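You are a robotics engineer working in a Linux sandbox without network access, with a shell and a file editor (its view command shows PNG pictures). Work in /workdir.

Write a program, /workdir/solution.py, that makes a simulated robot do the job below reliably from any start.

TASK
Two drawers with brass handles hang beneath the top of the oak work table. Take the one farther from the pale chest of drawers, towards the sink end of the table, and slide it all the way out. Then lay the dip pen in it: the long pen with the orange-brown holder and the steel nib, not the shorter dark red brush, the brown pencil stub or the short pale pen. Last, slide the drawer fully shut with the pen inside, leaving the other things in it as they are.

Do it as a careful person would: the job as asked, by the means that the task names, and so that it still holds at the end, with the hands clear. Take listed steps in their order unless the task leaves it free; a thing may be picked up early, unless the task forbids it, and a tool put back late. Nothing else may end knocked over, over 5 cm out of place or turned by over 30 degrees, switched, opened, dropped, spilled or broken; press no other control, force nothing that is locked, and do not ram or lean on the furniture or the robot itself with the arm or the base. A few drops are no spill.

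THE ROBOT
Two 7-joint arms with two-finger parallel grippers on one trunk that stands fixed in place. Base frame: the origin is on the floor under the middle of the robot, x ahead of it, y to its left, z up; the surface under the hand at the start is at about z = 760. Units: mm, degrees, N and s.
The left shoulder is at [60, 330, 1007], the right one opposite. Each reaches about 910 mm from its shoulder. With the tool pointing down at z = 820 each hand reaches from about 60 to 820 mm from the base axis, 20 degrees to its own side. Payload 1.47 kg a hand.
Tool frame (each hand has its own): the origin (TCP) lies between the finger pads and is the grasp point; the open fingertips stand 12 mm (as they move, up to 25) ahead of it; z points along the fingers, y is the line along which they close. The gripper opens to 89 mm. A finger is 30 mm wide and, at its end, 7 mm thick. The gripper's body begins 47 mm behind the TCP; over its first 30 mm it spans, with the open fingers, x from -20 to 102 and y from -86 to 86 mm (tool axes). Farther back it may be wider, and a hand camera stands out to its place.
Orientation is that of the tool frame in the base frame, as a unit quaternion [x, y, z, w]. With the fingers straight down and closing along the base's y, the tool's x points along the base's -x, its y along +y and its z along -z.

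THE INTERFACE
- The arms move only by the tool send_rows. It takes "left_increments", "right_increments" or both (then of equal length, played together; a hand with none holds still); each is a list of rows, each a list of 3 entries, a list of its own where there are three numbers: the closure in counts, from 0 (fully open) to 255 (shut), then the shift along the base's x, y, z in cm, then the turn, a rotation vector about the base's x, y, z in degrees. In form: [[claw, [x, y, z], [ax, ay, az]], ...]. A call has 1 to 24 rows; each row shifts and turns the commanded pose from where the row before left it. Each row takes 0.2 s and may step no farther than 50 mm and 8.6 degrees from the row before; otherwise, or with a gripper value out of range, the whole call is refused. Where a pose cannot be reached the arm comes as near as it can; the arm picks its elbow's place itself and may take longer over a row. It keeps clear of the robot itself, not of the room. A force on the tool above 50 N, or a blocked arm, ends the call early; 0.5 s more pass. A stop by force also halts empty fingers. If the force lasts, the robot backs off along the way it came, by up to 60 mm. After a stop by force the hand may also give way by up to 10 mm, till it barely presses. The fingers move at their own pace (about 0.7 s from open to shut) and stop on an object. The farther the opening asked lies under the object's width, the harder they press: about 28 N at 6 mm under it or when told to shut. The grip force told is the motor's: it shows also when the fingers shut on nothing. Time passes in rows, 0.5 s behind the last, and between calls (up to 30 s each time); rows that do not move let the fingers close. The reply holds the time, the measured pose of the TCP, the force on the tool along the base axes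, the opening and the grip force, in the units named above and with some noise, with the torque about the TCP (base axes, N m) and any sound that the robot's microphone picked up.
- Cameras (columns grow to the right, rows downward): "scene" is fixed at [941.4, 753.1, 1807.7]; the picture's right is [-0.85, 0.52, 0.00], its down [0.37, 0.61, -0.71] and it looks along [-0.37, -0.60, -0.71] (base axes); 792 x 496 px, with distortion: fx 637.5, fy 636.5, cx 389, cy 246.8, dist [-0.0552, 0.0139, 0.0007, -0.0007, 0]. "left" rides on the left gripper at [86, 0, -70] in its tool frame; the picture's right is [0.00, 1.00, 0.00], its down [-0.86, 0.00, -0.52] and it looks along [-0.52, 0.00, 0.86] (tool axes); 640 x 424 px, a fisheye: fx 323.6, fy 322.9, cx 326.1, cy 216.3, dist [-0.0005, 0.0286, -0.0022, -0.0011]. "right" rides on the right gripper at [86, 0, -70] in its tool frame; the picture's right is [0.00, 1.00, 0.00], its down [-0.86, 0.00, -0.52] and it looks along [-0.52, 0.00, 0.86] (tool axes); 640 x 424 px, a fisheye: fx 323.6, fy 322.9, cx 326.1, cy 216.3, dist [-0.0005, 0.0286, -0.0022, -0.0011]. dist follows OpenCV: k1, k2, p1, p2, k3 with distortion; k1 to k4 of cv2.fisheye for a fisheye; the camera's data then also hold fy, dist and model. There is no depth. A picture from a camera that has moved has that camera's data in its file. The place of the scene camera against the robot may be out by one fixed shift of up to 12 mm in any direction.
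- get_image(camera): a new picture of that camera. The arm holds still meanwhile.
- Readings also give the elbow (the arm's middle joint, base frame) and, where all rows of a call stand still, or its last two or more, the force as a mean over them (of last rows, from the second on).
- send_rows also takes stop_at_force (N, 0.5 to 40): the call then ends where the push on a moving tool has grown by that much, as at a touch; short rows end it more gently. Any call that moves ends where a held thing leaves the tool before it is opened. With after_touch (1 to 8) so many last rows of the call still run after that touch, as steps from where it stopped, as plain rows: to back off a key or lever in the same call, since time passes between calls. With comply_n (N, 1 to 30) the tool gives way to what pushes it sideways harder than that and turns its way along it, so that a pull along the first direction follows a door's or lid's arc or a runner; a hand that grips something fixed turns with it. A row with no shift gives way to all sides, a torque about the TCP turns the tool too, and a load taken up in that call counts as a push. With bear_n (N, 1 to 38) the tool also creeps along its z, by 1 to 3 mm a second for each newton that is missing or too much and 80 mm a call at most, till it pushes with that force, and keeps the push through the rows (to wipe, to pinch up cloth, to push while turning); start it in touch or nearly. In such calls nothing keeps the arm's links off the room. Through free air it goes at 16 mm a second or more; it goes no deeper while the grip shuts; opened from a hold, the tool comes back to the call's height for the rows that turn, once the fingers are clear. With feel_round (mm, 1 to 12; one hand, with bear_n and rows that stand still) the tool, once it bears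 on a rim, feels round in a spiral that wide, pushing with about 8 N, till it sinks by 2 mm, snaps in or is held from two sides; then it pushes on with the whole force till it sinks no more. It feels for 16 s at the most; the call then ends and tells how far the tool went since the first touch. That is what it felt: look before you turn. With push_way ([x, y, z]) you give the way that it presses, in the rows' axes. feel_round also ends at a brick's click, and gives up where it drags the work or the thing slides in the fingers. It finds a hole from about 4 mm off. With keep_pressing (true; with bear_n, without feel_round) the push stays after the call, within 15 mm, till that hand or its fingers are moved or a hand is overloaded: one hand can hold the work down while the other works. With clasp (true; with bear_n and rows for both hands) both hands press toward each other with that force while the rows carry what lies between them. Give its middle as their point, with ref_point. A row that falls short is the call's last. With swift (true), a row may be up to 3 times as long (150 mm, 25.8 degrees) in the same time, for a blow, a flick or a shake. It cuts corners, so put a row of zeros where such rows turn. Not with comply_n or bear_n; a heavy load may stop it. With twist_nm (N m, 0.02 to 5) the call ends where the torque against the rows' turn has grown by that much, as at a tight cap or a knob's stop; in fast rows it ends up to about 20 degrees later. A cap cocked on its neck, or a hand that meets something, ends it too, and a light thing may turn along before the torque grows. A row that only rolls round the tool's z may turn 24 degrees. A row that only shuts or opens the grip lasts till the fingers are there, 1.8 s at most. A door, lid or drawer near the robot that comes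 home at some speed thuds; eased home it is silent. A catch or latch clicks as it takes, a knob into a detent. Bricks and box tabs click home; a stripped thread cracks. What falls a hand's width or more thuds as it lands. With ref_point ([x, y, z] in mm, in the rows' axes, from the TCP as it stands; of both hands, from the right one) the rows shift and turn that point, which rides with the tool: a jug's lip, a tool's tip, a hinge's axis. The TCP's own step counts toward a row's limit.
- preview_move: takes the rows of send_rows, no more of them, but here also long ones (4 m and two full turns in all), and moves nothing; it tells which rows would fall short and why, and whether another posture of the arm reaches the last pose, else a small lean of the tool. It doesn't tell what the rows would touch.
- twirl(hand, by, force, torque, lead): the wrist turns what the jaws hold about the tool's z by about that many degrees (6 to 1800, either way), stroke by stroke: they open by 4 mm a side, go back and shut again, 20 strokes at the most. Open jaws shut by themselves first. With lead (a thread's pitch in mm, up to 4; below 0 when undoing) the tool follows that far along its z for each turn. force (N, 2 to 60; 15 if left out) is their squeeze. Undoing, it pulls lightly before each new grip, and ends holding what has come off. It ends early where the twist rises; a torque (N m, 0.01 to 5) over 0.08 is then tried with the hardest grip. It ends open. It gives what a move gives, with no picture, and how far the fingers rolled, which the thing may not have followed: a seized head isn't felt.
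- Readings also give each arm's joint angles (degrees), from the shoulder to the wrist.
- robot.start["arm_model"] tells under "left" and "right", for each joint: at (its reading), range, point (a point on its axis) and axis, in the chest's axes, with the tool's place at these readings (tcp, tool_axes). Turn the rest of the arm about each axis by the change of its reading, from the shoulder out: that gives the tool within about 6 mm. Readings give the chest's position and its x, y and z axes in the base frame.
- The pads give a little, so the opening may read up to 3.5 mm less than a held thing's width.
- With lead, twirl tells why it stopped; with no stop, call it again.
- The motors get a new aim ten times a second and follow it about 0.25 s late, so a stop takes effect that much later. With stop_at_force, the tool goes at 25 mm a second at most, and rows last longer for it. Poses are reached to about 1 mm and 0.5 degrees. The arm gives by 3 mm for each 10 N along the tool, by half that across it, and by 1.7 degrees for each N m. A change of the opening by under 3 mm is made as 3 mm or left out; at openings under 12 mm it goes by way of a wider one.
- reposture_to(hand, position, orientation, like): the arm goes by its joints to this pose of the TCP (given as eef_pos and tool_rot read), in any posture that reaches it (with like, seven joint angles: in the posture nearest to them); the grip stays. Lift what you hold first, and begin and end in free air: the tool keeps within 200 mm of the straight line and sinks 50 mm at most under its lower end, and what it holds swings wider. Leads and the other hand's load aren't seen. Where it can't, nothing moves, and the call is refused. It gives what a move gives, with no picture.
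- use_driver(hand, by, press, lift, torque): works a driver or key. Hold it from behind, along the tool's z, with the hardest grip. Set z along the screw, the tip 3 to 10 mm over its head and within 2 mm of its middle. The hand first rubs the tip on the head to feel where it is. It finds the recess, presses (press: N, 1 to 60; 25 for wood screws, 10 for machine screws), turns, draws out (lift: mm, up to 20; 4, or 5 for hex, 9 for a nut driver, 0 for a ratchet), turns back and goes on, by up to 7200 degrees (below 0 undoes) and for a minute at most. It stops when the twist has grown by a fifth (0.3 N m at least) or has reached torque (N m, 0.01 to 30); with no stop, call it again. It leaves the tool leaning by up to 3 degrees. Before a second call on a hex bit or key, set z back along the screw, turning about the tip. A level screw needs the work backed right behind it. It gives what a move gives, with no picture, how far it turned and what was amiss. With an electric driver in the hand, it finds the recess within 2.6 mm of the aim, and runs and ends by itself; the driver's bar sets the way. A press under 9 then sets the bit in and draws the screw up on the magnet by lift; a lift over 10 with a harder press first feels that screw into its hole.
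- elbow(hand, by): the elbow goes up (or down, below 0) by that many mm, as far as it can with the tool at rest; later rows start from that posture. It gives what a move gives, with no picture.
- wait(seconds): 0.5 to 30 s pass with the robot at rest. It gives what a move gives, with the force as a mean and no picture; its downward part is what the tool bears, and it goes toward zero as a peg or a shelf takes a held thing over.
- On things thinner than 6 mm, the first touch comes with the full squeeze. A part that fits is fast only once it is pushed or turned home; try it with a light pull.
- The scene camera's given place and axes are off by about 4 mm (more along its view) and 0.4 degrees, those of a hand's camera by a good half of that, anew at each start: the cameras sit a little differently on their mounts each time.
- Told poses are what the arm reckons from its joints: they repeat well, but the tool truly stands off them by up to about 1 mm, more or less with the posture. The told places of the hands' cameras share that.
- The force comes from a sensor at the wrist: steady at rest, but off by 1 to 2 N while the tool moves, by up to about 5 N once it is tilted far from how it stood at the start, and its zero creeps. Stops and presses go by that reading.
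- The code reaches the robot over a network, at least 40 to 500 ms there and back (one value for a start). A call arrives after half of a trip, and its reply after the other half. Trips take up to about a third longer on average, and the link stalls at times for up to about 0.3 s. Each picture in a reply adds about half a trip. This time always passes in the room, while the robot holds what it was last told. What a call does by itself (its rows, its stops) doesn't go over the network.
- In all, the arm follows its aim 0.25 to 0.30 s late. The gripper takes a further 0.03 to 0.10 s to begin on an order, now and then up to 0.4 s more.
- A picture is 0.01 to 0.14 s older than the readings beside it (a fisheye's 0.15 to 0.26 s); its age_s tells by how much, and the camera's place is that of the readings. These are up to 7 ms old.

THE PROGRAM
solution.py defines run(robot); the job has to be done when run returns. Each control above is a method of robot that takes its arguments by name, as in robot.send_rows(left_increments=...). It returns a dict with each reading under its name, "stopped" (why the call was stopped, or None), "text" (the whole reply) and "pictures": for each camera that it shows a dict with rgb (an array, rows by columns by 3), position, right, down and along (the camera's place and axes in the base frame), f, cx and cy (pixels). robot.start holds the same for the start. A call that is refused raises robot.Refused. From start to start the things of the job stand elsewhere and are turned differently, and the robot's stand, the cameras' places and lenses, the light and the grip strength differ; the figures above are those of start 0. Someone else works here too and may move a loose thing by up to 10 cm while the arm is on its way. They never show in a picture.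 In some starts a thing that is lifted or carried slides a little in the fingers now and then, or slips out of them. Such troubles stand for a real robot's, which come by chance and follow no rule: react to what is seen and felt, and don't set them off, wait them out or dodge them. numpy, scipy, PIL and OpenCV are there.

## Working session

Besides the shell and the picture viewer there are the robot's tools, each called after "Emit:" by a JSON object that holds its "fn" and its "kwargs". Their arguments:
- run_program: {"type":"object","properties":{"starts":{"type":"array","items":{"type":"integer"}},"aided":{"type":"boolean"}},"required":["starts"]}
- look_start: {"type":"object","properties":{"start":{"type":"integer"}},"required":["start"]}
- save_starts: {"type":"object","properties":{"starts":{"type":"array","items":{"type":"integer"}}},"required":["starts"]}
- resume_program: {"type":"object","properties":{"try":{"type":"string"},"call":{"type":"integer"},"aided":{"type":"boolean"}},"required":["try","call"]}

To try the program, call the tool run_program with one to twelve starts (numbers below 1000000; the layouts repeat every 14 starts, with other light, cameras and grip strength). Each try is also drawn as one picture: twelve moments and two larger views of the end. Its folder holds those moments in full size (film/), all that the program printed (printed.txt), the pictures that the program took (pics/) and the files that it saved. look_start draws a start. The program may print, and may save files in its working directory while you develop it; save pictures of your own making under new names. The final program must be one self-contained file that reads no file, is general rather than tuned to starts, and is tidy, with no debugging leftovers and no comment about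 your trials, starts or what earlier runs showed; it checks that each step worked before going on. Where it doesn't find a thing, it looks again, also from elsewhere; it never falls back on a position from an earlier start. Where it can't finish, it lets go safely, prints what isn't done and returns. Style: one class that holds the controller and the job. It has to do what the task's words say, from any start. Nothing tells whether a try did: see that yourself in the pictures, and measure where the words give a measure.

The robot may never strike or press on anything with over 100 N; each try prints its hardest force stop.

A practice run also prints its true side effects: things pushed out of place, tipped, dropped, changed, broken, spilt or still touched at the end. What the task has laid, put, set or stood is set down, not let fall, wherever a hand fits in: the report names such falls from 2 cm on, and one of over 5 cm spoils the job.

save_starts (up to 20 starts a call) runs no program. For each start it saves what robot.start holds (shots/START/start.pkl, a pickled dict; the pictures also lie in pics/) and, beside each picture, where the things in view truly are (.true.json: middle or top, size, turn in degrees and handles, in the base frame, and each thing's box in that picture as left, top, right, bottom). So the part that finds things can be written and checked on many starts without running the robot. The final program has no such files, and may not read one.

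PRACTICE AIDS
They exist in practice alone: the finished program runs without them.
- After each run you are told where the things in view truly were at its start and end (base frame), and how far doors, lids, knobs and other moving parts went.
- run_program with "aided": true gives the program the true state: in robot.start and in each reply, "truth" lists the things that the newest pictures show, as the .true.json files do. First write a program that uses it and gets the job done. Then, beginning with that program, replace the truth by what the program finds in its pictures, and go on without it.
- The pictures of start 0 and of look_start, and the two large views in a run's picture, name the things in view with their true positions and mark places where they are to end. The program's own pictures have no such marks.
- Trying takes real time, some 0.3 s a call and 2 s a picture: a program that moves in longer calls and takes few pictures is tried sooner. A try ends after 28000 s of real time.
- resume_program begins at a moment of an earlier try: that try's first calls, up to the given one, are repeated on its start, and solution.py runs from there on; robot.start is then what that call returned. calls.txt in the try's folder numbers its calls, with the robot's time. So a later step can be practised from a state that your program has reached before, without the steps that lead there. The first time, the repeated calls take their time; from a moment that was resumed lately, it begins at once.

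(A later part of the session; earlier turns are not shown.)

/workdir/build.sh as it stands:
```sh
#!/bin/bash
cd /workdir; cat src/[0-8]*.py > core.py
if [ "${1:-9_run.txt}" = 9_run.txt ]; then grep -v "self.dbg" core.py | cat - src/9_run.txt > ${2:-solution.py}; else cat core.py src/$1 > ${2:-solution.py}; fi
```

```bash
cd /workdir; cat src/50_pen.py src/60_transfer.py; cat src/9_*.txt
```

```text
    # ------------------------------------------------------------------ finding the pen

    @staticmethod
    def pen_points(pen):
        """Points along a pen, which is its middle (table frame) and its direction from nib to tail."""
        return pen[0] + np.linspace(-PEN_HALF, PEN_HALF, 65)[:, None] * pen[1]

    def pens_in(self, picture, centre, reach, step=1.5):
        """(score, middle, direction) of what looks like the pen round `centre`, the likeliest first.

        The holder is a long ridge redder than both its sides; the steel carries it on, grey or dark."""
        half = int((reach + PEN_HALF + 40) / step)
        colour, valid = self.from_above(picture, centre - [half * step, half * step, 0], (2 * half + 1,) * 2, step)
        logs = np.log(colour + 6)
        layers = cv2.merge([logs @ np.float32([1, -0.8, -0.2]), logs.mean(2), valid.astype(np.float32)])
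        inner = int(reach / step)

        def at(values, along, aside=0):
            row, column = half + round(aside / step), half + round(along / step)
            return values[row - inner:row + inner + 1, column - inner:column + inner + 1]

        found = []
        for heading in range(0, 360, 3):
            turned = cv2.warpAffine(layers, cv2.getRotationMatrix2D((half, half), heading, 1), valid.shape)
            warm, light, known = cv2.split(cv2.blur(turned, (round(24 / step) | 1, round(4.5 / step) | 1)))

            def ridge(values, along):
                return at(values, along) - np.maximum(at(values, along, 8), at(values, along, -8))

            holder = [ridge(warm, along) / part for along, part in ((-14, 1), (10, 1), (38, 0.85), (76, 0.55))]
            steel = [np.minimum((at(warm, -14) - at(warm, along)) / 1.5,
                                np.maximum(ridge(-warm, along), 0) * 2 + np.maximum(ridge(-light, along), 0) / 2 + 0.03)
                     for along in (-40, -66)]
            score = np.min(holder[:3] + steel, 0) + np.mean(holder + steel, 0) / 2 - np.maximum(ridge(warm, 116), 0) / 2
            score *= np.min([at(known, along) for along in (-66, -40, -14, 10, 38, 70)], 0) > 0.6
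            axes = self.turn(UP, heading)
            for _ in range(4):
                row, column = np.unravel_index(score.argmax(), score.shape)
                found.append((score[row, column], centre + axes @ [column - inner, row - inner, 0] * step, axes[:, 0]))
                cv2.circle(score, (int(column), int(row)), int(60 / step), 0, -1)
        pens = []
        for pen in sorted(found, key=lambda entry: -entry[0]):
            if pen[0] > 0.07 and all(np.linalg.norm(pen[1] - other[1]) > 40 for other in pens):
                pens.append(pen)
        return pens[:14]

    def fit_pen(self, picture, middle, direction, hidden=0):
        """The pen near a guess, measured finely; None if what lies there is something else."""
        along, across = np.arange(-130, 130, 0.5), np.arange(-20, 20.1, 0.5)
        for _ in range(3):
            aside = np.cross(UP, direction)
            corner = self.to_base(middle + along[0] * direction + across[0] * aside)
            colour, valid = self.rectify(picture, corner, self.axes @ direction / 2, self.axes @ aside / 2,
                                         (len(across), len(along)))
            known = valid[abs(across) < 9].all(0)
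            warm = np.log(cv2.GaussianBlur(colour, (0, 0), 4, sigmaY=2) + 6) @ np.float32([1, -0.8, -0.2])
            ridge = warm - np.maximum(np.roll(warm, 14, 0), np.roll(warm, -14, 0))
            holder = known & (along > PEN_JOINT + 8) & (along < PEN_HALF - 12)
            if holder.sum() < 60:
                return None
            rows, columns = np.nonzero((abs(across) < 7)[:, None] & holder & (ridge > 0))
            if len(rows) < 60:
                return None
            slope, offset = np.polyfit(along[columns], across[rows], 1, w=ridge[rows, columns])
            core = cv2.blur(warm[abs(across) < 2].mean(0, keepdims=True), (17, 1))[0]
            near_joint = (abs(along - PEN_JOINT) < 20) & ndimage.minimum_filter1d(known, 21)
            rise = (np.roll(core, -10) - np.roll(core, 10)) * near_joint
            slid = along[rise.argmax()] - PEN_JOINT if rise.max() > 0.1 else 0.0
            middle = middle + offset * aside + slid * direction
            direction = self.turn(UP, np.degrees(np.arctan(slope))) @ direction

        contrast = 1.0 if middle[2] > TABLE_TOP else 0.55
        return (middle, direction) if self.is_pen(picture, colour, known, along, across, hidden, contrast) else None

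    def is_pen(self, picture, strip, known, along, across, hidden, contrast):
        """Only the pen has a long holder, redder than oak but orange rather than dark red, behind a grey steel.

        Of the four stretches of the `strip` that are checked, `hidden` may be out of sight or lost in glare.
        In the drawer's shade less `contrast` is asked for."""
        smooth = cv2.blur(strip, (9, 1)) + 6
        own = np.log(smooth[abs(across) <= 1].mean(0))
        sides = np.log([np.median(smooth[abs(across - side) < 4], 0) for side in (-11, 11)])
        oak = np.median(np.log(picture["rgb"][picture["mask"] > 0] + 6.0), 0)
        local, overall = np.diff(sides - own).min(0), np.diff(oak - own)
        orange = np.maximum(local, overall)[:, 1] - local[:, 0] + 0.3 * (own - sides).mean((0, 2))
        tints = np.column_stack([local[:, 0], overall[:, 0], orange, abs(own - sides).max(2).min(0)])
        stretches = [tints[known & (along > start) & (along < end)] for start, end in PEN_STRETCHES]
        redder, red, orange, distinct = np.array([np.percentile(stretch, [50, 50, 50, 25], 0).diagonal()
                                                  if len(stretch) > 24 else [np.nan] * 4 for stretch in stretches]).T
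        self.dbg = (100 * np.r_[redder, red[:2], orange[1:3], distinct[0]]).round()
        faults = [np.isnan(red).sum() + (redder[3] < 0.05) > hidden, redder[1:3] / contrast < [0.17, 0.11],
                  redder[1:] > 0.65, (orange[1:3] < -0.36).all(), red[1] - red[0] < 0.17 * contrast, distinct[0] < 0.17]
        return not np.hstack(faults).any()

    def apart(self, pen, other):
        return np.linalg.norm(self.pen_points(pen) - self.pen_points(other), axis=1).max()

    def pen_in(self, pictures, place, reach):
        """The pen within `reach` of a place, or None: what most pictures, and of several at least two, take for it."""
        centre = np.array([place[0], place[1], self.level_at(place) + PEN_RADIUS])
        surface = self.surface_at(place)
        best, most = None, min(2, len(pictures)) - 1
        for picture in pictures:
            for _, middle, direction in self.pens_in(picture, centre, reach):
                pen = self.fit_pen(picture, middle, direction)
                if pen and surface[self.cells(pen[0])]:
                    fits = [self.fit_pen(other, *pen, hidden=1) for other in pictures]
                    votes = sum(self.apart(fit, pen) < 8 for fit in fits if fit)
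                    if votes > most:
                        best, most = pen, votes
            if most == len(pictures):
                break
        return best

    def find_pen(self, last):
        """Look for the pen where it `last` was, if that is known, then along the table and in the drawer."""
        steps = (0, -300), (0, -470), (180, -280), (-180, -300), (0, -110), (180, -470), (400, -150)
        table, drawer = [self.before_robot(*step) for step in steps], [self.drawer_middle()]
        places = table + drawer if last is None else [last, last] + drawer + table
        for place in places * 2:
            pen = self.pen_in(self.survey(place), place, 400)
            if pen and np.linalg.norm(pen[0][:2] - place[:2]) > 110:
                closer = self.survey(pen[0])
                pen = self.pen_in(closer, pen[0], 200) if closer else pen
            if pen:
                return pen
        raise RuntimeError("the dip pen is not to be seen")

    # ------------------------------------------------------------------ planning the pen's way

    def holds(self, may_tilt):
        """Ways to hold a lying pen: the tool's pose in the pen's own frame, fingertips on the ground, and a cost."""
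        tips = self.hand_points(PEN_GAP)[0]
        tilts = itertools.product((0, -12, 12, -24, 24, -36, 36), (0, -9, 9)) if may_tilt else [(0, 0)]
        for place, side, (pitch, roll) in itertools.product((-10, 10, 28, 45), (-1, 1), tilts):
            tool = self.turn(ALONG, roll) @ self.turn(OUT, pitch) @ self.tool_frame(-UP, side * ALONG)
            pinch = tool @ [0, 0, FINGERTIP - PEN_RADIUS] + 8 * np.sign(pitch) * ALONG
            offset = np.array([place - pinch[0], -pinch[1], -(tips @ tool.T)[:, 2].min() - PEN_RADIUS])
            yield (offset, tool), abs(pitch) / 8 + (pitch > 0) + abs(roll) / 2 + max(place - 10, 0) / 15

    @staticmethod
    def held(pen, offset, tool):
        """The tool's pose (table frame) that holds a pen in this way."""
        frame = np.column_stack([pen[1], np.cross(UP, pen[1]), UP])
        return pen[0] + frame @ offset, frame @ tool

    def spots(self, place, free):
        """Poses for the pen round a place, each with a cost for lying near other things, a wall or an edge."""
        margin = ndimage.distance_transform_edt(self.surface_at(place)) * MAP_STEP
        steps = np.array(list(itertools.product(range(-150, 151, 10), range(-66, 67, 3), [0])))
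        middles = steps + [place[0], place[1], self.level_at(place) + PEN_RADIUS]
        found = []
        for heading in range(0, 180, 5):
            direction = self.turn(UP, heading)[:, 0]
            cells = self.cells(self.pen_points((middles[:, None], direction)))
            lack, room = np.maximum(20 - free[cells], 0), margin[cells].min(1)
            cost = (lack.mean(1) + lack.max(1)) / 4 + np.maximum(70 - room, 0) / 25 + np.hypot(*steps.T[:2]) / 400
            found += [(cost[i], middles[i], direction) for i in np.flatnonzero(room > 22)]
        spots = []
        for cost, middle, direction in sorted(found, key=CHEAPEST):
            if all(np.linalg.norm(middle - other[0][0]) > 35 for other in spots):
                spots += [((middle, direction), cost), ((middle, -direction), cost)]
            if len(spots) == 12:
                break
        return spots

    def crowding(self, pose, parts, tops, free):
        """A cost for the hand, set down in a pose, being near other things; over 10 where it would touch them."""
        tips, rest = (pose[0] + part @ pose[1].T for part in parts)
        points = np.vstack([tips + 4 * UP, rest])
        depths = [np.clip((top[self.cells(points)] - points[:, 2]).max() / 6, 0, 1) for top in tops]
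        return np.dot(depths, [30, 5, 2]) + max(5 - free[self.cells(tips)].min(), 0) / 3

    def carry_path(self, grasp, release, crossing, body, top):
        """Poses (table frame) from over the grasp to over the release, as low as the things between allow.

        From the table to the drawer the way leads by the clear front strip and over the edge at `crossing`."""
        lane, edge, floor = grasp[0], release[0], grasp[0][2] + 25
        if grasp[0][1] < 0 < release[0][1]:
            lane = np.array([(3 * grasp[0][0] + crossing) / 4, max(grasp[0][1], -150), 0])
            edge, floor = np.array([crossing, -45, 0]), grasp[0][2] + 35
        path = [grasp, (lane, grasp[1]), (edge, release[1]), release]
        height = floor
        for (start, first), (end, last) in zip(path, path[1:]):
            spin = Rotation.from_matrix(last @ first.T).as_rotvec()
            for part in np.linspace(0, 1, 9):
                tool = Rotation.from_rotvec(spin * part).as_matrix() @ first
                points = (start + (end - start) * part) * [1, 1, 0] + body @ tool.T
                height = max(height, (top[self.cells(points)] - points[:, 2]).max() + 15)
        return [(np.array([*place[:2], height]), tool) for place, tool in path], (height - floor) / 25

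    def pairings(self, shoulder, pen, spots, tops, free, failed):
        """The best (cost, hold, spot) for an arm. Tilted fingers hold the pen badly, so they serve only to shift
        it low over the table. Holds like those that have `failed` are avoided."""
        def overreach(pose):
            return np.linalg.norm(pose[0] - WRIST * pose[1][:, 2] - shoulder) - REACH

        parts, on_table = self.hand_points(PEN_GAP), spots[0][0][0][1] < 0
        ranked = []
        for hold, cost in self.holds(may_tilt=on_table):
            grasp = self.held(pen, *hold)
            crowded = self.crowding(grasp, parts, tops, free)
            if overreach(grasp) > 0 or crowded > (25 if on_table else 10):
                continue
            cost += sum(2 * (abs(hold[0][0] - old[0][0]) < 9) + (hold[1][0, 0] * old[1][0, 0] > 0) for old in failed)
            pairs = []
            for spot, lack in spots:
                release = self.held(spot, *hold)
                hemmed = self.crowding(release, parts, tops, free)
                if overreach(release) < 0 and hemmed < 20 and spot[1] @ pen[1] > -0.95:
                    total = cost + crowded + lack + hemmed
                    strained = sum(max(overreach(pose) + 50, 0) for pose in (grasp, release)) / 20
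                    pairs.append((total + strained, total, hold, spot))
            ranked += sorted(pairs, key=CHEAPEST)[:4 if on_table else 8]
        return [entry[1:] for entry in sorted(ranked, key=CHEAPEST)[:64]]

    def plan_transfer(self, pen, place, failed):
        """Go to free air over the pen to bring it to a place; give the hand, its path, the hold and the spot,
        or None if there is no way."""
        top, free = self.ground(pen)
        tops = [ndimage.maximum_filter(top, size) for size in (3, 6, 10)]
        tips, rest = self.hand_points(PEN_GAP)
        spots = self.spots(place, free)
        choices = []
        for hand in HANDS:
            shoulder = self.to_table(self.arms[hand]["point"][1])
            for cost, hold, spot in self.pairings(shoulder, pen, spots, tops, free, failed):
                grasp, release = self.held(pen, *hold), self.held(spot, *hold)
                underside = (self.pen_points((-hold[0], ALONG)) - PEN_RADIUS * UP) @ hold[1]
                body = np.vstack([tips[::3], rest[::5], underside])
                inward = (shoulder - grasp[0]) * [1, 1, 0] / np.linalg.norm(shoulder - grasp[0])
                approach, hover = ((grasp[0] + lift, grasp[1]) for lift in (180 * UP + 60 * inward, 115 * UP))
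                retreat = release[0] + 150 * UP, release[1]
                for crossing, risk in ((np.clip(release[0][0], -90, 90), 0), (np.clip(shoulder[0], -150, 150), 0.7)):
                    way, height = self.carry_path(grasp, release, crossing, body, tops[2])
                    path = [(self.to_base(point), self.axes @ tool)
                            for point, tool in (approach, hover, grasp, *way, release, retreat)]
                    choices.append((hand, path, cost + risk + height, hold, spot))
< truncated lines 239-394 >
... take_bar slide go repose go_to_best move shift grip'.split(): wrap(name)
def run(robot):
    J=PenIntoDrawer(robot)
    try:
        J.find_table(); log('TABLE',J.origin,J.axes[:,1])
        J.find_handle(); log('HANDLE',J.to_base(J.bar))
        hand=J.work_drawer(DRAWER_TRAVEL); log('BAR',J.to_base(J.bar),J.pulled)
        J.grip(hand,FULL_GAP)
        J.park('left')
        h='right'
        def views(c,height,name,heads=(-90,-45,0,-135)):
            ch=[]
            for head in heads:
                for lean in (0,15):
                    d=J.turn(UP,head)[:,0]; tool=J.axes@J.tool_frame(-UP+d*np.tan(np.radians(lean)),-d)
                    eye=J.to_base(c-d*height*.3+height*UP); p=eye-tool@[86,0,-70]
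                    ch.append((h,[(p+J.axes@o,tool) for o in ([0,0,0],[0,50,0],[50,25,0])],lean/10+abs(head+90)/90))
            c=J.go_to_best(ch)
            log(name,c is not None)
            if c:
                for pose in c[1]: J.move(h,*pose); J.look(h)
        views(np.array([-30,130,646.]),340,'DRAWER')
        views(np.array([-400,-300,760.]),340,'WIDE')
        T=[t for t in J.robot.get_image(camera='right')['truth'] if t['name']=='dip pen'][0]
        c=J.to_table(T['centre']); log('PEN',T['centre'],T['yaw'])
        views(c,250,'PEN')
        d=J.turn(UP,T['yaw'])[:,0]; J.grip(h,40)
        ch=[]
        for sg in (1,-1):
            for lean in (0,15,-15):
                tool=J.tool_frame(-UP+d*np.tan(np.radians(lean)),d*sg); ch.append((h,[(np.array(T['centre'])+UP*z,tool) for z in (190,120,75)],abs(lean)/10))
        c=J.go_to_best(ch)
        if c:
            for pose in c[1][1:]: J.move(h,*pose); J.look(h)
        hand=J.work_drawer(0)
    except Exception: log(traceback.format_exc()); print('FAILED',traceback.format_exc()[-300:])


import time, traceback, pickle
LOG=open('log.txt','w')
def log(*a): print(*a,file=LOG,flush=True)
def short(v):
    if isinstance(v,np.ndarray): return str(np.round(v,1 if np.abs(v).max()>1.01 else 2).tolist()) if 0<v.size<8 else 'arr'
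    if isinstance(v,dict): return 'dict'
    if isinstance(v,(list,tuple)): return '('+','.join(short(x) for x in v[:4])+')'
    if isinstance(v,float): return '%.1f'%v
    return str(v)[:30]
COUNT=[0]
def wrap(name):
    f=getattr(PenIntoDrawer,name)
    def g(self,*a,**k):
        t=time.process_time()
        try: r=f(self,*a,**k)
        except Exception as e:
            log(self.now['time'],name,'RAISED',repr(e)[:200]); raise
        h=a[0] if a and isinstance(a[0],str) else None
        if name=='chart':
            COUNT[0]+=1
            pickle.dump(dict(pictures=a[0],centre=a[1],origin=self.origin,axes=self.axes,pulled=self.pulled,clutter=self.clutter.astype(np.float16),bare=self.bare),open('chart%d.pkl'%COUNT[0],'wb'))
        extra=[]
        if name=='fit_pen': extra=[getattr(self,'dbg',None)]; self.dbg=None
        if name in('find_table','find_handle','work_drawer'): extra=['ORIGIN',short(self.origin),self.axes[:,1].round(4),short(self.to_base(self.bar)),self.pulled]
        if name=='go_to_best' and r: r_=(r[0],r[2])
        elif name=='plan_transfer' and r: r_=(r[0],(r[2][0],r[2][1][:,2],r[2][1][:,0]),r[3],r[1][4][0][2])
        elif name=='pens_in': r_=[(round(float(p[0])*100),p[1][:2].round()) for p in r]
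        else: r_=r
        log(self.now['time'],name,'' if name in('go_to_best','pick_up','carry','confirm_pen') else short(a),k or '','->',short(r_),*extra,*( [short(self.to_table(self.position(h))),short(self.force(h)),self.gap(h),short(np.degrees(self.joints(h)).round())] if h else []),(self.now['stopped'] or '')[:60],'cpu %.1f'%(time.process_time()-t))
        return r
    setattr(PenIntoDrawer,name,g)
for name in 'find_table find_handle work_drawer table_edge crossing measure_bar take_bar slide go go_to_best move shift grip chart pens_in fit_pen find_pen plan_transfer set_down confirm_pen pick_up carry lies_in_drawer'.split(): wrap(name)
def run(robot):
    try: PenIntoDrawer(robot).do_job()
    except Exception: log(traceback.format_exc()); print('CRASHED',traceback.format_exc()[-300:])

_carry=PenIntoDrawer.carry
DROPPED=[]
def carry(self,hand,way,release):
    if DROPPED or release[0][2]>700: return _carry(self,hand,way,release)
    self.shift(hand,(way[0][0]-self.position(hand))*UP,step=8)
    for pose in way[1:3]:
        self.move(hand,*pose,step=20)
        if not self.has_pen(hand): return False
    DROPPED.append(1)
    k=0.25+0.75*((self.robot.start['left_eef_pos'][0]*7.3)%1)
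    log('DROP',k)
    self.move(hand,way[2][0]+(way[3][0]-way[2][0])*k,way[3][1],step=20)
    self.grip(hand,25); self.grip(hand,0)
    return False
PenIntoDrawer.carry=carry


import time, traceback, pickle
LOG=open('log.txt','w')
def log(*a): print(*a,file=LOG,flush=True)
def short(v):
    if isinstance(v,np.ndarray): return str(np.round(v,1 if np.abs(v).max()>1.01 else 2).tolist()) if 0<v.size<8 else 'arr'
    if isinstance(v,dict): return 'dict'
    if isinstance(v,(list,tuple)): return '('+','.join(short(x) for x in v[:4])+')'
    if isinstance(v,float): return '%.1f'%v
    return str(v)[:30]
COUNT=[0]
def wrap(name):
    f=getattr(PenIntoDrawer,name)
    def g(self,*a,**k):
        t=time.process_time()
        try: r=f(self,*a,**k)
        except Exception as e:
            log(self.now['time'],name,'RAISED',repr(e)[:200]); raise
        h=a[0] if a and isinstance(a[0],str) else None
        if name=='chart':
            COUNT[0]+=1
            pickle.dump(dict(pictures=a[0],centre=a[1],origin=self.origin,axes=self.axes,pulled=self.pulled,clutter=self.clutter.astype(np.float16),bare=self.bare),open('chart%d.pkl'%COUNT[0],'wb'))
        extra=[]
        if name=='fit_pen': extra=[getattr(self,'dbg',None)]; self.dbg=None
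        if name in('find_table','find_handle','work_drawer'): extra=['ORIGIN',short(self.origin),self.axes[:,1].round(4),short(self.to_base(self.bar)),self.pulled]
        if name=='go_to_best' and r: r_=(r[0],r[2])
        elif name=='plan_transfer' and r: r_=(r[0],(r[2][0],r[2][1][:,2],r[2][1][:,0]),r[3],r[1][4][0][2])
        elif name=='pens_in': r_=[(round(float(p[0])*100),p[1][:2].round()) for p in r]
        else: r_=r
        log(self.now['time'],name,'' if name in('go_to_best','pick_up','carry','confirm_pen') else short(a),k or '','->',short(r_),*extra,*( [short(self.to_table(self.position(h))),short(self.force(h)),self.gap(h),short(np.degrees(self.joints(h)).round())] if h else []),(self.now['stopped'] or '')[:60],'cpu %.1f'%(time.process_time()-t))
        return r
    setattr(PenIntoDrawer,name,g)
for name in 'find_table find_handle work_drawer table_edge crossing measure_bar take_bar slide go go_to_best move shift grip chart pens_in fit_pen find_pen plan_transfer set_down confirm_pen pick_up carry lies_in_drawer'.split(): wrap(name)
def run(robot):
    try: PenIntoDrawer(robot).do_job()
    except Exception: log(traceback.format_exc()); print('CRASHED',traceback.format_exc()[-300:])

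_slide=PenIntoDrawer.slide
def slide(self,hand,distance,effort):
    if (self.robot.start['left_eef_pos'][0]*7.3)%1<0.4:
        self.shift(hand,60*self.axes[:,1],step=5,comply_n=6); raise RuntimeError('harness')
    return _slide(self,hand,distance,effort)
def carry(self,hand,way,release):
    self.shift(hand,(way[0][0]-self.position(hand))*UP,step=8)
    self.move(hand,*way[1],step=20); raise RuntimeError('harness')
PenIntoDrawer.carry=carry; PenIntoDrawer.slide=slide

PenIntoDrawer.arm_model=lambda s,h:None
def run(robot):
    J=PenIntoDrawer(robot); J.origin=np.array([741.2248404223303, 28.52054912074809, 0.0]); J.axes=np.array([[0.7042625830219874, -0.7099395848628237, 0.0], [0.7099395848628237, 0.7042625830219874, 0.0], [0.0, 0.0, 1.0]]); J.pulled=320; h='right'; J.claw[h]=int(255*(1-46/89))
    d=np.array([-0.07,1,0]); pen=(np.array([-362,-236.7,763.5]),d/np.linalg.norm(d)); shots=[[],[],[]]
    tool=J.tool_frame(-UP,[1,0,0])
    def shot(k): shots[k].append(robot.get_image(camera=h)['pictures'][h]['rgb'][:330,290:364])
    for place,press in [(-30,1),(-20,1),(-10,1),(0,1),(10,1),(20,1),(30,1),(45,1),(-20,0),(0,0),(10,0),(20,0),(30,0)]:
        hold=(np.array([place,0,21.5]),tool)
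        p,R=J.held(pen,np.array([15,0,21.5]),tool); J.grip(h,LOOK_GAP); J.move(h,J.to_base(p+135*UP),J.axes@R)
        seen=J.fit_pen(J.look(h),*pen,hidden=1)
        if seen and J.apart(seen,pen)<20: pen=seen
        p,R=J.held(pen,*hold); J.grip(h,PEN_GAP); J.move(h,J.to_base(p+40*UP),J.axes@R); t=J.set_down(h,J.to_base(p))
        if press: J.shift(h,-1.0*UP)
        f0=J.force(h)[2]; J.grip(h,0); here=J.position(h)
        out=[(place,press),seen is not None,'dz %.1f %.1f'%(t,here[2]-p[2]),'F',f0,J.force(h)[2],'|',J.gap(h)]; shot(0)
        J.shift(h,35*UP,step=8); out.append(J.gap(h)); shot(1)
        for v in ([40,40,0],[-40,-40,0],[60,0,0],[-60,0,0])*3:
            if J.has_pen(h): J.shift(h,J.axes@v,step=25)
        if J.has_pen(h): J.now=robot.wait(seconds=15)
        print(*out,J.gap(h)); shot(2); cv2.imwrite('held.png',np.vstack([np.hstack(s) for s in shots])[...,::-1])
        lost=not J.has_pen(h)
        if not lost: J.set_down(h,here)
        J.grip(h,RELEASE_GAP); J.shift(h,30*UP,step=5)
        if lost:
            J.grip(h,FULL_GAP); J.move(h,J.to_base(pen[0]+200*UP+20*pen[1]),J.rotation(h)); q=J.pen_in([J.look(h)],pen[0],130)
            if not q: return
            pen=q

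PenIntoDrawer.arm_model=lambda s,h:None
def run(robot):
    J=PenIntoDrawer(robot); J.origin=np.array([672.277083062107, -39.60199080876348, 0.0]); J.axes=np.array([[0.7077235789366844, -0.706489444943837, 0.0], [0.706489444943837, 0.7077235789366844, 0.0], [0.0, 0.0, 1.0]]); J.pulled=320; h='right'; J.claw[h]=255
    print(J.gap(h),J.to_table(J.position(h)))
    J.shift(h,60*UP,step=8); J.move(h,J.to_base([-40,138,730]),J.rotation(h),step=20); print(J.set_down(h,J.to_base([-40,138,671])),J.gap(h))
    J.grip(h,RELEASE_GAP); J.shift(h,30*UP,step=5); J.rise(h); J.grip(h,FULL_GAP); J.look(h)


import time, traceback, pickle
LOG=open('log.txt','w')
def log(*a): print(*a,file=LOG,flush=True)
def short(v):
    if isinstance(v,np.ndarray): return str(np.round(v,1 if np.abs(v).max()>1.01 else 2).tolist()) if 0<v.size<8 else 'arr'
    if isinstance(v,dict): return 'dict'
    if isinstance(v,(list,tuple)): return '('+','.join(short(x) for x in v[:4])+')'
    if isinstance(v,float): return '%.1f'%v
    return str(v)[:30]
COUNT=[0]
def wrap(name):
    f=getattr(PenIntoDrawer,name)
    def g(self,*a,**k):
        t=time.process_time()
        try: r=f(self,*a,**k)
        except Exception as e:
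            log(self.now['time'],name,'RAISED',repr(e)[:200]); raise
        h=a[0] if a and isinstance(a[0],str) else None
        if name=='chart':
            COUNT[0]+=1
            pickle.dump(dict(pictures=a[0],centre=a[1],origin=self.origin,axes=self.axes,pulled=self.pulled,clutter=self.clutter.astype(np.float16),bare=self.bare),open('chart%d.pkl'%COUNT[0],'wb'))
        extra=[]
        if name=='fit_pen': extra=[getattr(self,'dbg',None)]; self.dbg=None
        if name in('find_table','find_handle','work_drawer'): extra=['ORIGIN',short(self.origin),self.axes[:,1].round(4),short(self.to_base(self.bar)),self.pulled]
        if name=='go_to_best' and r: r_=(r[0],r[2])
        elif name=='plan_transfer' and r: r_=(r[0],(r[2][0],r[2][1][:,2],r[2][1][:,0]),r[3],r[1][4][0][2])
        elif name=='pens_in': r_=[(round(float(p[0])*100),p[1][:2].round()) for p in r]
        else: r_=r
        log(self.now['time'],name,'' if name in('go_to_best','pick_up','carry','confirm_pen') else short(a),k or '','->',short(r_),*extra,*( [short(self.to_table(self.position(h))),short(self.force(h)),self.gap(h),short(np.degrees(self.joints(h)).round())] if h else []),(self.now['stopped'] or '')[:60],'cpu %.1f'%(time.process_time()-t))
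        return r
    setattr(PenIntoDrawer,name,g)
for name in 'find_table find_handle work_drawer table_edge crossing measure_bar take_bar slide go go_to_best move shift grip chart pens_in fit_pen find_pen plan_transfer set_down confirm_pen pick_up carry lies_in_drawer'.split(): wrap(name)
def run(robot):
    try: PenIntoDrawer(robot).do_job()
    except Exception: log(traceback.format_exc()); print('CRASHED',traceback.format_exc()[-300:])


def run(robot):
    PenIntoDrawer(robot).do_job()


import time, traceback, pickle
LOG=open('log.txt','w')
def log(*a): print(*a,file=LOG,flush=True)
def short(v):
    if isinstance(v,np.ndarray): return str(np.round(v,1 if np.abs(v).max()>1.01 else 2).tolist()) if 0<v.size<8 else 'arr'
    if isinstance(v,dict): return 'dict'
    if isinstance(v,(list,tuple)): return '('+','.join(short(x) for x in v[:4])+')'
    if isinstance(v,float): return '%.1f'%v
    return str(v)[:30]
COUNT=[0]
def wrap(name):
    f=getattr(PenIntoDrawer,name)
    def g(self,*a,**k):
        t=time.process_time()
        try: r=f(self,*a,**k)
        except Exception as e:
            log(self.now['time'],name,'RAISED',repr(e)[:200]); raise
        h=a[0] if a and isinstance(a[0],str) else None
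        if name=='chart':
            COUNT[0]+=1
            pickle.dump(dict(pictures=a[0],centre=a[1],origin=self.origin,axes=self.axes,pulled=self.pulled,clutter=self.clutter.astype(np.float16),bare=self.bare),open('chart%d.pkl'%COUNT[0],'wb'))
        extra=[]
        if name=='fit_pen': extra=[getattr(self,'dbg',None)]; self.dbg=None
        if name in('find_table','find_handle','work_drawer'): extra=['ORIGIN',short(self.origin),self.axes[:,1].round(4),short(self.to_base(self.bar)),self.pulled]
        if name=='go_to_best' and r: r_=(r[0],r[2])
        elif name=='plan_transfer' and r: r_=(r[0],(r[2][0],r[2][1][:,2],r[2][1][:,0]),r[3],r[1][4][0][2])
        elif name=='pens_in': r_=[(round(float(p[0])*100),p[1][:2].round()) for p in r]
        else: r_=r
        log(self.now['time'],name,'' if name in('go_to_best','pick_up','carry','confirm_pen') else short(a),k or '','->',short(r_),*extra,*( [short(self.to_table(self.position(h))),short(self.force(h)),self.gap(h),short(np.degrees(self.joints(h)).round())] if h else []),(self.now['stopped'] or '')[:60],'cpu %.1f'%(time.process_time()-t))
        return r
    setattr(PenIntoDrawer,name,g)
for name in 'find_table find_handle work_drawer table_edge crossing measure_bar take_bar slide go go_to_best move shift grip chart pens_in fit_pen find_pen plan_transfer set_down confirm_pen pick_up carry lies_in_drawer'.split(): wrap(name)
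def run(robot):
    try: PenIntoDrawer(robot).do_job()
    except Exception: log(traceback.format_exc()); print('CRASHED',traceback.format_exc()[-300:])

_plan=PenIntoDrawer.plan_transfer; _holds=PenIntoDrawer.holds
FIRST=[]
def plan(self,pen,place,failed):
    if place[1]>0 and not FIRST:
        FIRST.append(1); return None
    return _plan(self,pen,place,failed)
PenIntoDrawer.plan_transfer=plan
PenIntoDrawer.holds=lambda self,may_tilt:[h for h in _holds(self,may_tilt) if not may_tilt or h[0][1][2,2]>-.95]
```

```bash
cd /workdir; cat src/60_transfer.py | sed -n 100,250p; ./build.sh 9_log.txt; cat sm.sh lg.sh
```

```text
                grasp, release = self.held(pen, *hold), self.held(spot, *hold)
                underside = (self.pen_points((-hold[0], ALONG)) - PEN_RADIUS * UP) @ hold[1]
                body = np.vstack([tips[::3], rest[::5], underside])
                inward = (shoulder - grasp[0]) * [1, 1, 0] / np.linalg.norm(shoulder - grasp[0])
                approach, hover = ((grasp[0] + lift, grasp[1]) for lift in (180 * UP + 60 * inward, 115 * UP))
                retreat = release[0] + 150 * UP, release[1]
                for crossing, risk in ((np.clip(release[0][0], -90, 90), 0), (np.clip(shoulder[0], -150, 150), 0.7)):
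                    way, height = self.carry_path(grasp, release, crossing, body, tops[2])
                    path = [(self.to_base(point), self.axes @ tool)
                            for point, tool in (approach, hover, grasp, *way, release, retreat)]
                    choices.append((hand, path, cost + risk + height, hold, spot))
        choice = self.go_to_best(choices)
        return choice and (choice[0], choice[1], *choice[3:])

    # ------------------------------------------------------------------ moving the pen

    def set_down(self, hand, position):
        """Lower the tool till it touches, which should be at `position`; tell how far above that it stays."""
        self.shift(hand, position + 12 * UP - self.position(hand), step=5, stop_at_force=6)
        for force in (3.5, 7):
            self.shift(hand, position - 6 * UP - self.position(hand), step=0.8, stop_at_force=force)
            if self.position(hand)[2] - position[2] < 3:
                break
        return self.position(hand)[2] - position[2]

    def has_pen(self, hand):
        return 1.5 < self.gap(hand) < 10

    def rise(self, hand):
        """Lift the empty hand straight up into free air."""
        self.shift(hand, max(TABLE_TOP + 150 - self.position(hand)[2], 1) * UP, step=20)

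    def confirm_pen(self, hand, hover, pen):
        """The pen as seen from just above it; None if it no longer lies there."""
        self.grip(hand, LOOK_GAP)
        self.move(hand, *hover)
        seen = self.fit_pen(self.look(hand), *pen, hidden=1)
        return seen if seen and self.apart(seen, pen) < 14 else None

    def pick_up(self, hand, pen, hold):
        """Set the fingertips down on both sides of the pen and close them; tell whether they hold a thing as thick."""
        place, tool = self.held(pen, *hold)
        self.grip(hand, PEN_GAP)
        self.move(hand, self.to_base(place + 100 * UP), self.axes @ tool)
        if self.set_down(hand, self.to_base(place)) > 16:
            return False
        self.grip(hand, 0)
        return self.has_pen(hand) and self.gap(hand) > 4

    def carry(self, hand, way, release):
        """Bring the held pen down on its spot; tell whether it stayed in the fingers all the way."""
        self.shift(hand, (way[0][0] - self.position(hand)) * UP, step=8)
        for pose in way[1:]:
            if not self.has_pen(hand):
                return False
            if not self.move(hand, *pose, step=20) and self.has_pen(hand):
                raise RuntimeError("the arm is held up on its way with the pen")
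        if self.has_pen(hand) and self.set_down(hand, release[0]) > 18 and self.has_pen(hand):
            raise RuntimeError("the pen does not get down to its place")
        return self.has_pen(hand)

    def inside(self, pen):
        """Whether a pen lies wholly within the drawer's walls, which go on under the table top."""
        low, high = [-DRAWER_INNER, -np.inf, DRAWER_FLOOR], [DRAWER_INNER, self.pulled - DRAWER_FRONT, DRAWER_RIM]
        return self.box_distance(self.pen_points(pen), low, high).max() < 15

    def lies_in_drawer(self, hand, spot):
        """Whether the pen is seen on the drawer's floor, first from where the hand is."""
        self.grip(hand, FULL_GAP)
        pen = self.pen_in([self.look(hand)], spot[0], 90) or self.pen_in(self.survey(spot[0]), spot[0], 250)
        return bool(pen) and self.inside(pen)

    # ------------------------------------------------------------------ the job

    def open_drawer(self):
        self.find_table()
        self.find_handle()
        self.work_drawer(DRAWER_TRAVEL)

    def transfer(self, pen, hand, path, hold):
        """Take the pen along a planned path and leave the hand empty in free air; tell what went amiss, if anything."""
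        _, hover, _, *way, release, _ = path
        pen, amiss = self.confirm_pen(hand, hover, pen), None
        if not pen:
            amiss = "is not seen from close by"
        elif not self.pick_up(hand, pen, hold):
            amiss = "is not between the fingers"
        elif not self.carry(hand, way, release):
            amiss = "has slipped from the fingers"
        if pen:
            self.grip(hand, RELEASE_GAP)
            self.shift(hand, 30 * UP, step=5)
        self.rise(hand)
        return amiss

    def put_pen_in(self):
        """Lay the pen in the drawer, by way of the table's front if it lies awkwardly. One that is moved or
        slips is looked for and taken up again."""
        drawer, front = self.drawer_middle(), self.before_robot(100, -150)
        if not self.survey(drawer):
            raise RuntimeError("neither hand can look into the drawer")
        last, failed, found_inside = None, [], 0
        for _ in range(14):
            pen = self.find_pen(last)
            last = pen[0]
            found_inside += self.inside(pen)
            if found_inside > 2 and self.inside(pen):
                print("The pen stays as it came to lie in the drawer: no hand gets hold of it there.")
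                return
            plan = self.plan_transfer(pen, drawer, failed)
            if not plan and pen[0][1] < 0 and self.survey(front):
                plan = self.plan_transfer(pen, front, failed)
            if plan:
                hand, path, hold, spot = plan
                amiss = self.transfer(pen, hand, path, hold)
                if amiss:
                    print(f"The pen {amiss}; looking for it again.")
                    failed = failed[-2:] + [hold]
                elif spot[0][1] > 0 and self.lies_in_drawer(hand, spot):
                    return
                last = self.to_table(self.position(hand))
        raise RuntimeError("no hand gets the pen into the drawer")

    def shut_drawer(self):
        self.park(self.work_drawer(0))

    def let_go(self):
        """Set down or release whatever a hand holds, and draw it back."""
        for hand in HANDS:
            if self.claw[hand] == 255 and self.rotation(hand)[2, 2] < -0.5:
                place = self.to_table(self.position(hand))
                self.set_down(hand, self.to_base([place[0], place[1], self.level_at(place) + FINGERTIP]))
                self.grip(hand, RELEASE_GAP)
                self.rise(hand)
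            elif self.claw[hand] == 255:
                self.leave_bar(hand)

    def do_job(self):
        steps = {"opening the drawer": self.open_drawer, "laying the pen in it": self.put_pen_in,
                 "shutting the drawer": self.shut_drawer}
        for index, step in enumerate(steps.values()):
            try:
                step()
            except (RuntimeError, self.robot.Refused) as trouble:
                print(f"Not done: {', '.join(list(steps)[index:])} ({trouble}).")
                self.let_go()
                return
        print("Done: the pen lies in the shut drawer.")
#!/bin/bash
# one line per run
cd /workdir/runs
for d in "$@"; do python3 - $d <<'P'
import sys,re
d=sys.argv[1]; L=open(d+'/log.txt').read().split('\n')
def n(k,x=''): return sum(1 for l in L if re.match(r'\S+ '+k+' ',l) and x in l)
pl=[re.search(r'-> \((\w+),\((\[.*?\]),(\[.*?\]).*?\),\((\[.*?\]),(\[.*?\])\),([\d.]+)',l) for l in L if ' plan_transfer ' in l]
print(d,'edge',n('table_edge'),'bar',n('measure_bar'),'/none',n('measure_bar','-> None'),'take',n('take_bar'),'/F',n('take_bar','-> False'),'surveys',n('chart'),'confirm',n('confirm_pen'),'/none',n('confirm_pen','-> None'),'pick',n('pick_up'),'/F',n('pick_up','-> False'),'carry/F',n('carry','-> False'),'go/F',n('go','-> False'),'move/F',sum(1 for l in L if ' move ' in l and '-> False' in l),
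 ' '.join(m and '%s s%s z%s @%s h%s;'%(m[1][0],m[2].split(',')[0][1:],m[3].replace(' ','').replace('0.0','0'),m[4].replace(', 649.5','').replace('.0','').replace(' ',''),m[6][:3]) or 'NOPLAN' for m in pl[:4]))
P
done
#!/bin/bash
grep -vE "^\S+ (move|shift|grip|go|pens_in|go_to_best|crossing|table_edge) |fit_pen.*-> None" /workdir/runs/$1/log.txt | sed -E 's/ cpu [0-9.]+$//; s/\.0\b//g; s/, /,/g; s/dict,?//g; s/stopped in row/STOP/' | cut -c1-${2:-200}
```

Emit:
{"fn": "run_program", "kwargs": {"starts": [100,102]}}

```text
start 100: the program ran to its end; ended at 336 s after 154 calls; force stops 0; side effects: none; picture: runs/020_start100/film.png
truly, at the start (base frame, mm): pen drawer middle [906.0, -128.0, 665.0], slid to 0.0 (shut 0.0, open 320.0); dip pen middle [674.0, -428.0, 764.0], turned -45.0 degrees; brown pencil stub middle [470.0, -470.0, 762.0], turned -135.0 degrees; fine red brush middle [513.0, -513.0, 761.0], turned -135.0 degrees; slant palette middle [784.0, -525.0, 772.0], turned -135.0 degrees; natural sponge middle [849.0, -459.0, 779.0]; wooden cover middle [782.0, -526.0, 763.0], turned -135.0 degrees; gamboge lump middle [782.0, -542.0, 776.0], turned -135.0 degrees; cut glass dish middle [851.0, -458.0, 774.0], turned -135.0 degrees; gilt ink stick middle [727.0, -580.0, 764.0], turned -135.0 degrees; quill pen middle [379.0, -604.0, 763.0], turned -135.0 degrees; brass hook middle [833.0, -565.0, 812.0], turned to -0.0 degrees (shut 0.0, open 80.0)
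truly, at the end (base frame, mm): pen drawer middle [906.0, -128.0, 665.0], slid to -0.0 (shut 0.0, open 320.0); quill pen middle [379.0, -604.0, 763.0], turned -135.0 degrees; brown pencil stub middle [470.0, -470.0, 762.0], turned -135.0 degrees; fine red brush middle [513.0, -513.0, 761.0], turned -135.0 degrees; trial card middle [446.0, -707.0, 761.0], turned -139.0 degrees; slate inkstone middle [612.0, -661.0, 770.0], turned -135.0 degrees; supply drawer middle [412.0, -624.0, 665.0], slid to 0.0 (shut 0.0, open 320.0); soapstone seal middle [573.0, -799.0, 794.0], turned -127.0 degrees; embosser lever middle [288.0, -938.0, 969.0], turned to -0.0 degrees (shut 0.0, open 50.0)
truly, parts that move: pen drawer slides from 0 (shut) to 320 (open) mm: 0 at the start, 0 to 320 on the way, -0 at the end; brass hook turns from 0 (shut) to 80 (open) degrees: -0 at the start, -0 to -0 on the way, -0 at the end; supply drawer slides from 0 (shut) to 320 (open) mm: 0 at the start, 0 to 0 on the way, 0 at the end; embosser lever turns from 0 (shut) to 50 (open) degrees: -0 at the start, -0 to -0 on the way, -0 at the end; bulldog clip jaw turns from 0 (shut) to 32 (open) degrees: -0 at the start, -0 to -0 on the way, -0 at the end; bulldog clip jaw turns from 0 (shut) to 32 (open) degrees: -0 at the start, -0 to -0 on the way, -0 at the end; bulldog clip jaw turns from 0 (shut) to 32 (open) degrees: -0 at the start, -0 to -0 on the way, -0 at the end; colour box lid turns from 0 (shut) to 100 (open) degrees: -0 at the start, -0 to -0 on the way, -0 at the end
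The pen is not seen from close by; looking for it again.
Done: the pen lies in the shut drawer.

start 102: the program ran to its end; ended at 317 s after 144 calls; force stops 0; side effects: none; picture: runs/020_start102/film.png
truly, at the start (base frame, mm): pen drawer middle [906.0, -128.0, 665.0], slid to 0.0 (shut 0.0, open 320.0); dip pen middle [731.0, -646.0, 764.0], turned 130.0 degrees; brown pencil stub middle [470.0, -470.0, 762.0], turned -135.0 degrees; fine red brush middle [513.0, -513.0, 761.0], turned -135.0 degrees; quill pen middle [379.0, -604.0, 763.0], turned -135.0 degrees; slant palette middle [784.0, -525.0, 772.0], turned -135.0 degrees; wooden cover middle [782.0, -526.0, 763.0], turned -135.0 degrees; gilt ink stick middle [727.0, -580.0, 764.0], turned -135.0 degrees; natural sponge middle [849.0, -459.0, 779.0]; gamboge lump middle [782.0, -542.0, 776.0], turned -135.0 degrees
truly, at the end (base frame, mm): pen drawer middle [906.0, -128.0, 665.0], slid to -0.0 (shut 0.0, open 320.0); quill pen middle [379.0, -604.0, 763.0], turned -135.0 degrees; brown pencil stub middle [470.0, -470.0, 762.0], turned -135.0 degrees; fine red brush middle [513.0, -513.0, 761.0], turned -135.0 degrees; trial card middle [446.0, -707.0, 761.0], turned -139.0 degrees; slate inkstone middle [612.0, -661.0, 770.0], turned -135.0 degrees; supply drawer middle [412.0, -624.0, 665.0], slid to 0.0 (shut 0.0, open 320.0); embosser lever middle [288.0, -938.0, 969.0], turned to -0.0 degrees (shut 0.0, open 50.0); soapstone seal middle [573.0, -799.0, 794.0], turned -127.0 degrees
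truly, parts that move: pen drawer slides from 0 (shut) to 320 (open) mm: 0 at the start, 0 to 320 on the way, -0 at the end; supply drawer slides from 0 (shut) to 320 (open) mm: 0 at the start, 0 to 0 on the way, 0 at the end; embosser lever turns from 0 (shut) to 50 (open) degrees: -0 at the start, -0 to -0 on the way, -0 at the end; bulldog clip jaw turns from 0 (shut) to 32 (open) degrees: -0 at the start, -0 to -0 on the way, -0 at the end; bulldog clip jaw turns from 0 (shut) to 32 (open) degrees: -0 at the start, -0 to -0 on the way, -0 at the end; bulldog clip jaw turns from 0 (shut) to 32 (open) degrees: -0 at the start, -0 to -0 on the way, -0 at the end; bulldog clip jaw turns from 0 (shut) to 32 (open) degrees: -0 at the start, -0 to -0 on the way, -0 at the end; colour box lid turns from 0 (shut) to 100 (open) degrees: -0 at the start, -0 to -0 on the way, -0 at the end
Done: the pen lies in the shut drawer.
```

```bash
cd /workdir; ls runs/019_start100 runs/019_start100/pics | head -30; ls runs/019_start100/pics | wc -l; head -c 1500 runs/019_start100/calls.txt; wc runs/019_start100/calls.txt runs/019_start102/calls.txt; cat runs/019_start100/printed.txt | cut -c1-300; cat tools.py fit_test.py
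```

```text
runs/019_start100:
calls.txt
film
film.png
pics
printed.txt
solution.py

runs/019_start100/pics:
000_left.json
000_left.png
000_right.json
000_right.png
000_scene.json
000_scene.png
003_left.json
003_left.png
006_right.json
006_right.png
018_left.json
018_left.png
021_left.json
021_left.png
031_left.json
031_left.png
035_left.json
035_left.png
054_left.json
054_left.png
057_left.json
282
1 1.7 s send_rows
2 2.5 s send_rows
3 2.6 s get_image
4 3.6 s send_rows
5 4.5 s send_rows
6 4.5 s get_image
7 8.4 s reposture_to
8 10.0 s reposture_to
9 12.1 s reposture_to
10 14.9 s reposture_to
11 16.4 s reposture_to
12 18.2 s reposture_to
13 19.7 s reposture_to
14 20.5 s send_rows
15 20.6 s get_image
16 22.3 s send_rows
17 23.1 s send_rows
18 23.2 s get_image
19 26.4 s reposture_to
20 28.0 s reposture_to
21 29.7 s reposture_to
22 31.5 s reposture_to
23 32.7 s send_rows
24 33.8 s send_rows
25 34.6 s send_rows
26 34.7 s get_image
27 35.8 s send_rows
28 36.6 s send_rows
29 36.7 s get_image
30 38.3 s send_rows
31 39.2 s send_rows
32 42.5 s send_rows
33 44.7 s send_rows
34 50.1 s send_rows
35 55.5 s send_rows
36 58.7 s send_rows
37 63.3 s send_rows
38 64.7 s send_rows
39 65.9 s send_rows
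40 67.2 s send_rows
41 68.2 s send_rows
42 69.0 s send_rows
43 69.1 s get_image
44 70.2 s send_rows
45 71.0 s send_rows
46 71.1 s get_image
47 73.2 s send_rows
48 76.1 s reposture_to
49 77.5 s reposture_to
50 78.8 s send_rows
51 79.6 s send_rows
52 79.7 s get_image
53 80.9 s send_rows
54 81.7 s send_rows
55 81.8 s get_image
56 83.1 s send_rows
57 83.9 s send_rows
58 84.0 s get_image
59 85.0 s send_rows
60 85.8 s send_rows
61 85.9 s get_image
62 107.1 s reposture_to
63 108.8 s reposture_to
64 111.0 s reposture_to
65 112.2 s reposture_to
66 113.0 s send_rows
67 113.0 s get_image
68 114.9 s send_rows
69 116.5 s send_rows
70 116.6 s get_image
71 118.0 s send_rows
72 118.8 s send_rows
73 118.9 s get  717  2868 16219 runs/019_start100/calls.txt
  494  1976 11040 runs/019_start102/calls.txt
 1211  4844 27259 total
The pen is not between the fingers; looking for it again.
The pen is not seen from close by; looking for it again.
Not done: laying the pen in it, shutting the drawer (no hand gets the pen into the drawer).
import numpy as np, cv2, pickle, json, glob
from PIL import Image
def load_pic(png):
    p=json.load(open(png.replace('.png','.json')))
    p={k:(np.array(v) if isinstance(v,list) else v) for k,v in p.items()}
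    p['rgb']=np.array(Image.open(png).convert('RGB')); return p
def project(p,P):
    d=np.asarray(P,float)-p['position']
    x,y,z=d@p['right'],d@p['down'],d@p['along']; k=p['dist']
    if p['model']=='fisheye':
        r=np.hypot(x,y)+1e-9; t=np.arctan2(r,z); t2=t*t
        s=t*(1+t2*(k[0]+t2*(k[1]+t2*(k[2]+t2*k[3]))))/r
        a,b=x*s,y*s; bad=t>1.35
    else:
        bad=z<1; z=np.maximum(z,1); a,b=x/z,y/z; r2=a*a+b*b; bad=bad|(r2>1.2)
        s=1+r2*(k[0]+r2*(k[1]+r2*k[4]))
        a,b=a*s+2*k[2]*a*b+k[3]*(r2+2*a*a), b*s+k[2]*(r2+2*b*b)+2*k[3]*a*b
    return np.where(bad[...,None],-1e4,np.stack([p['f']*a+p['cx'],p['fy']*b+p['cy']],-1))
def ray(p,uv):
    uv=np.asarray(uv,float).reshape(-1,1,2); K=np.array([[p['f'],0,p['cx']],[0,p['fy'],p['cy']],[0,0,1]])
    n=(cv2.fisheye.undistortPoints(uv,K,p['dist']) if p['model']=='fisheye' else cv2.undistortPoints(uv,K,p['dist'])).reshape(-1,2)
    d=n[:,:1]*p['right']+n[:,1:]*p['down']+p['along']; return d/np.linalg.norm(d,axis=1,keepdims=True)
def ortho(p,o,a,b,w,h,res):
    i,j=np.meshgrid(np.arange(w),np.arange(h))
    P=np.array(o)+i[...,None]*res*np.array(a)+j[...,None]*res*np.array(b)
    uv=project(p,P).astype(np.float32)
    return cv2.remap(p['rgb'],uv[...,0],uv[...,1],cv2.INTER_CUBIC)
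def truth(s):
    T={}
    for c in ['scene','left','right']:
        for t in json.load(open(f'/workdir/shots/{s}/pics/000_{c}.true.json'))['things']: T[t['name']]=t
    return T
def tframe(s):
    t=truth(s%14)['pen drawer']; n=np.array(t['axis']); n/=np.linalg.norm(n); u=np.array([n[1],-n[0],0]); h=np.array(t['handles'][0]); return h,u,n
def start(s): return pickle.load(open(f'/workdir/shots/{s}/start.pkl','rb'))
def montage(ims,cols,path,scale=1):
    ims=[cv2.resize(i,None,fx=scale,fy=scale,interpolation=cv2.INTER_AREA if scale<1 else cv2.INTER_CUBIC) if scale!=1 else i for i in ims]
    ims=[np.dstack([i]*3) if i.ndim==2 else i for i in ims]
    h=max(i.shape[0] for i in ims); w=max(i.shape[1] for i in ims); rows=-(-len(ims)//cols)
    W=np.zeros((rows*(h+2),cols*(w+2),3),np.uint8)
    for k,i in enumerate(ims): W[k//cols*(h+2):k//cols*(h+2)+i.shape[0],k%cols*(w+2):k%cols*(w+2)+i.shape[1]]=i
    Image.fromarray(W).save(path)
def tri(obs):
    A=np.zeros((3,3));b=np.zeros(3)
    for p,uv in obs:
        d=ray(p,uv)[0]; M=np.eye(3)-np.outer(d,d); A+=M; b+=M@p['position']
    return np.linalg.solve(A,b)
class Fake:
    Refused=ValueError
    def __init__(s,d): s.start=d
def job(s,known=True):
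    import core
    J=core.PenIntoDrawer(Fake(start(s)))
    if known:
        h,u,n=tframe(s); J.axes=np.column_stack([u,n,[0,0,1]]); J.origin=(h+10*n)*[1,1,0]
    return J

def pic(J,f,gap=89):
    p=load_pic(f); from scipy.spatial.transform import Rotation as Rot
    z=p['along']*.8555+p['down']*.5178; y=p['right']; R=np.column_stack([np.cross(y,z),y,z])
    J.now=dict(J.now,right_eef_pos=p['position']-R@[86,0,-70],right_tool_rot=Rot.from_matrix(R).as_quat(),right_finger_gap=gap)
    return J.masked('right',p)
def showmap(J,u0=-850,u1=260,n0=-700,n1=300):
    import core
    r0,c0=J.cells(np.array([u0,n0,0.])); r1,c1=J.cells(np.array([u1,n1,0.]))
    h=J.clutter[r0:r1,c0:c1]; b=J.bare[r0:r1,c0:c1]
    im=cv2.applyColorMap(np.clip(np.sqrt(np.maximum(h,0)/120)*255,0,255).astype(np.uint8),cv2.COLORMAP_JET)[...,::-1].copy()
    im[h<=0]=np.where(b[h<=0,None],220,90); return im
from tools import *
import core,sys
def load_chart(f):
    c=pickle.load(open(f,'rb')); s=int(f.split('start')[1].split('/')[0]); J=job(s%14)
    J.origin,J.axes,J.pulled=c['origin'],c['axes'],c['pulled']; return J,c,s
if __name__=='__main__':
  for f in sys.argv[1:]:
    J,c,s=load_chart(f); t=truth(s%14)['dip pen']; tp=J.to_table(t['centre'])
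    for p in c['pictures'][::1]:
        for sc,m,d in J.pens_in(p,c['centre']+[0,0,3.5],400)[:14]:
            J.dbg=None; r=J.fit_pen(p,m,d)
            if r or sc>0.6: print(f[-11:],'%.2f'%sc,(m-tp)[:2].round(),'OK' if r else '--',(r[0]-tp)[:2].round(1) if r else '',(np.degrees(np.arctan2(*(J.axes@r[1])[1::-1]))-t['yaw']).round(1) if r else '',J.dbg)
```

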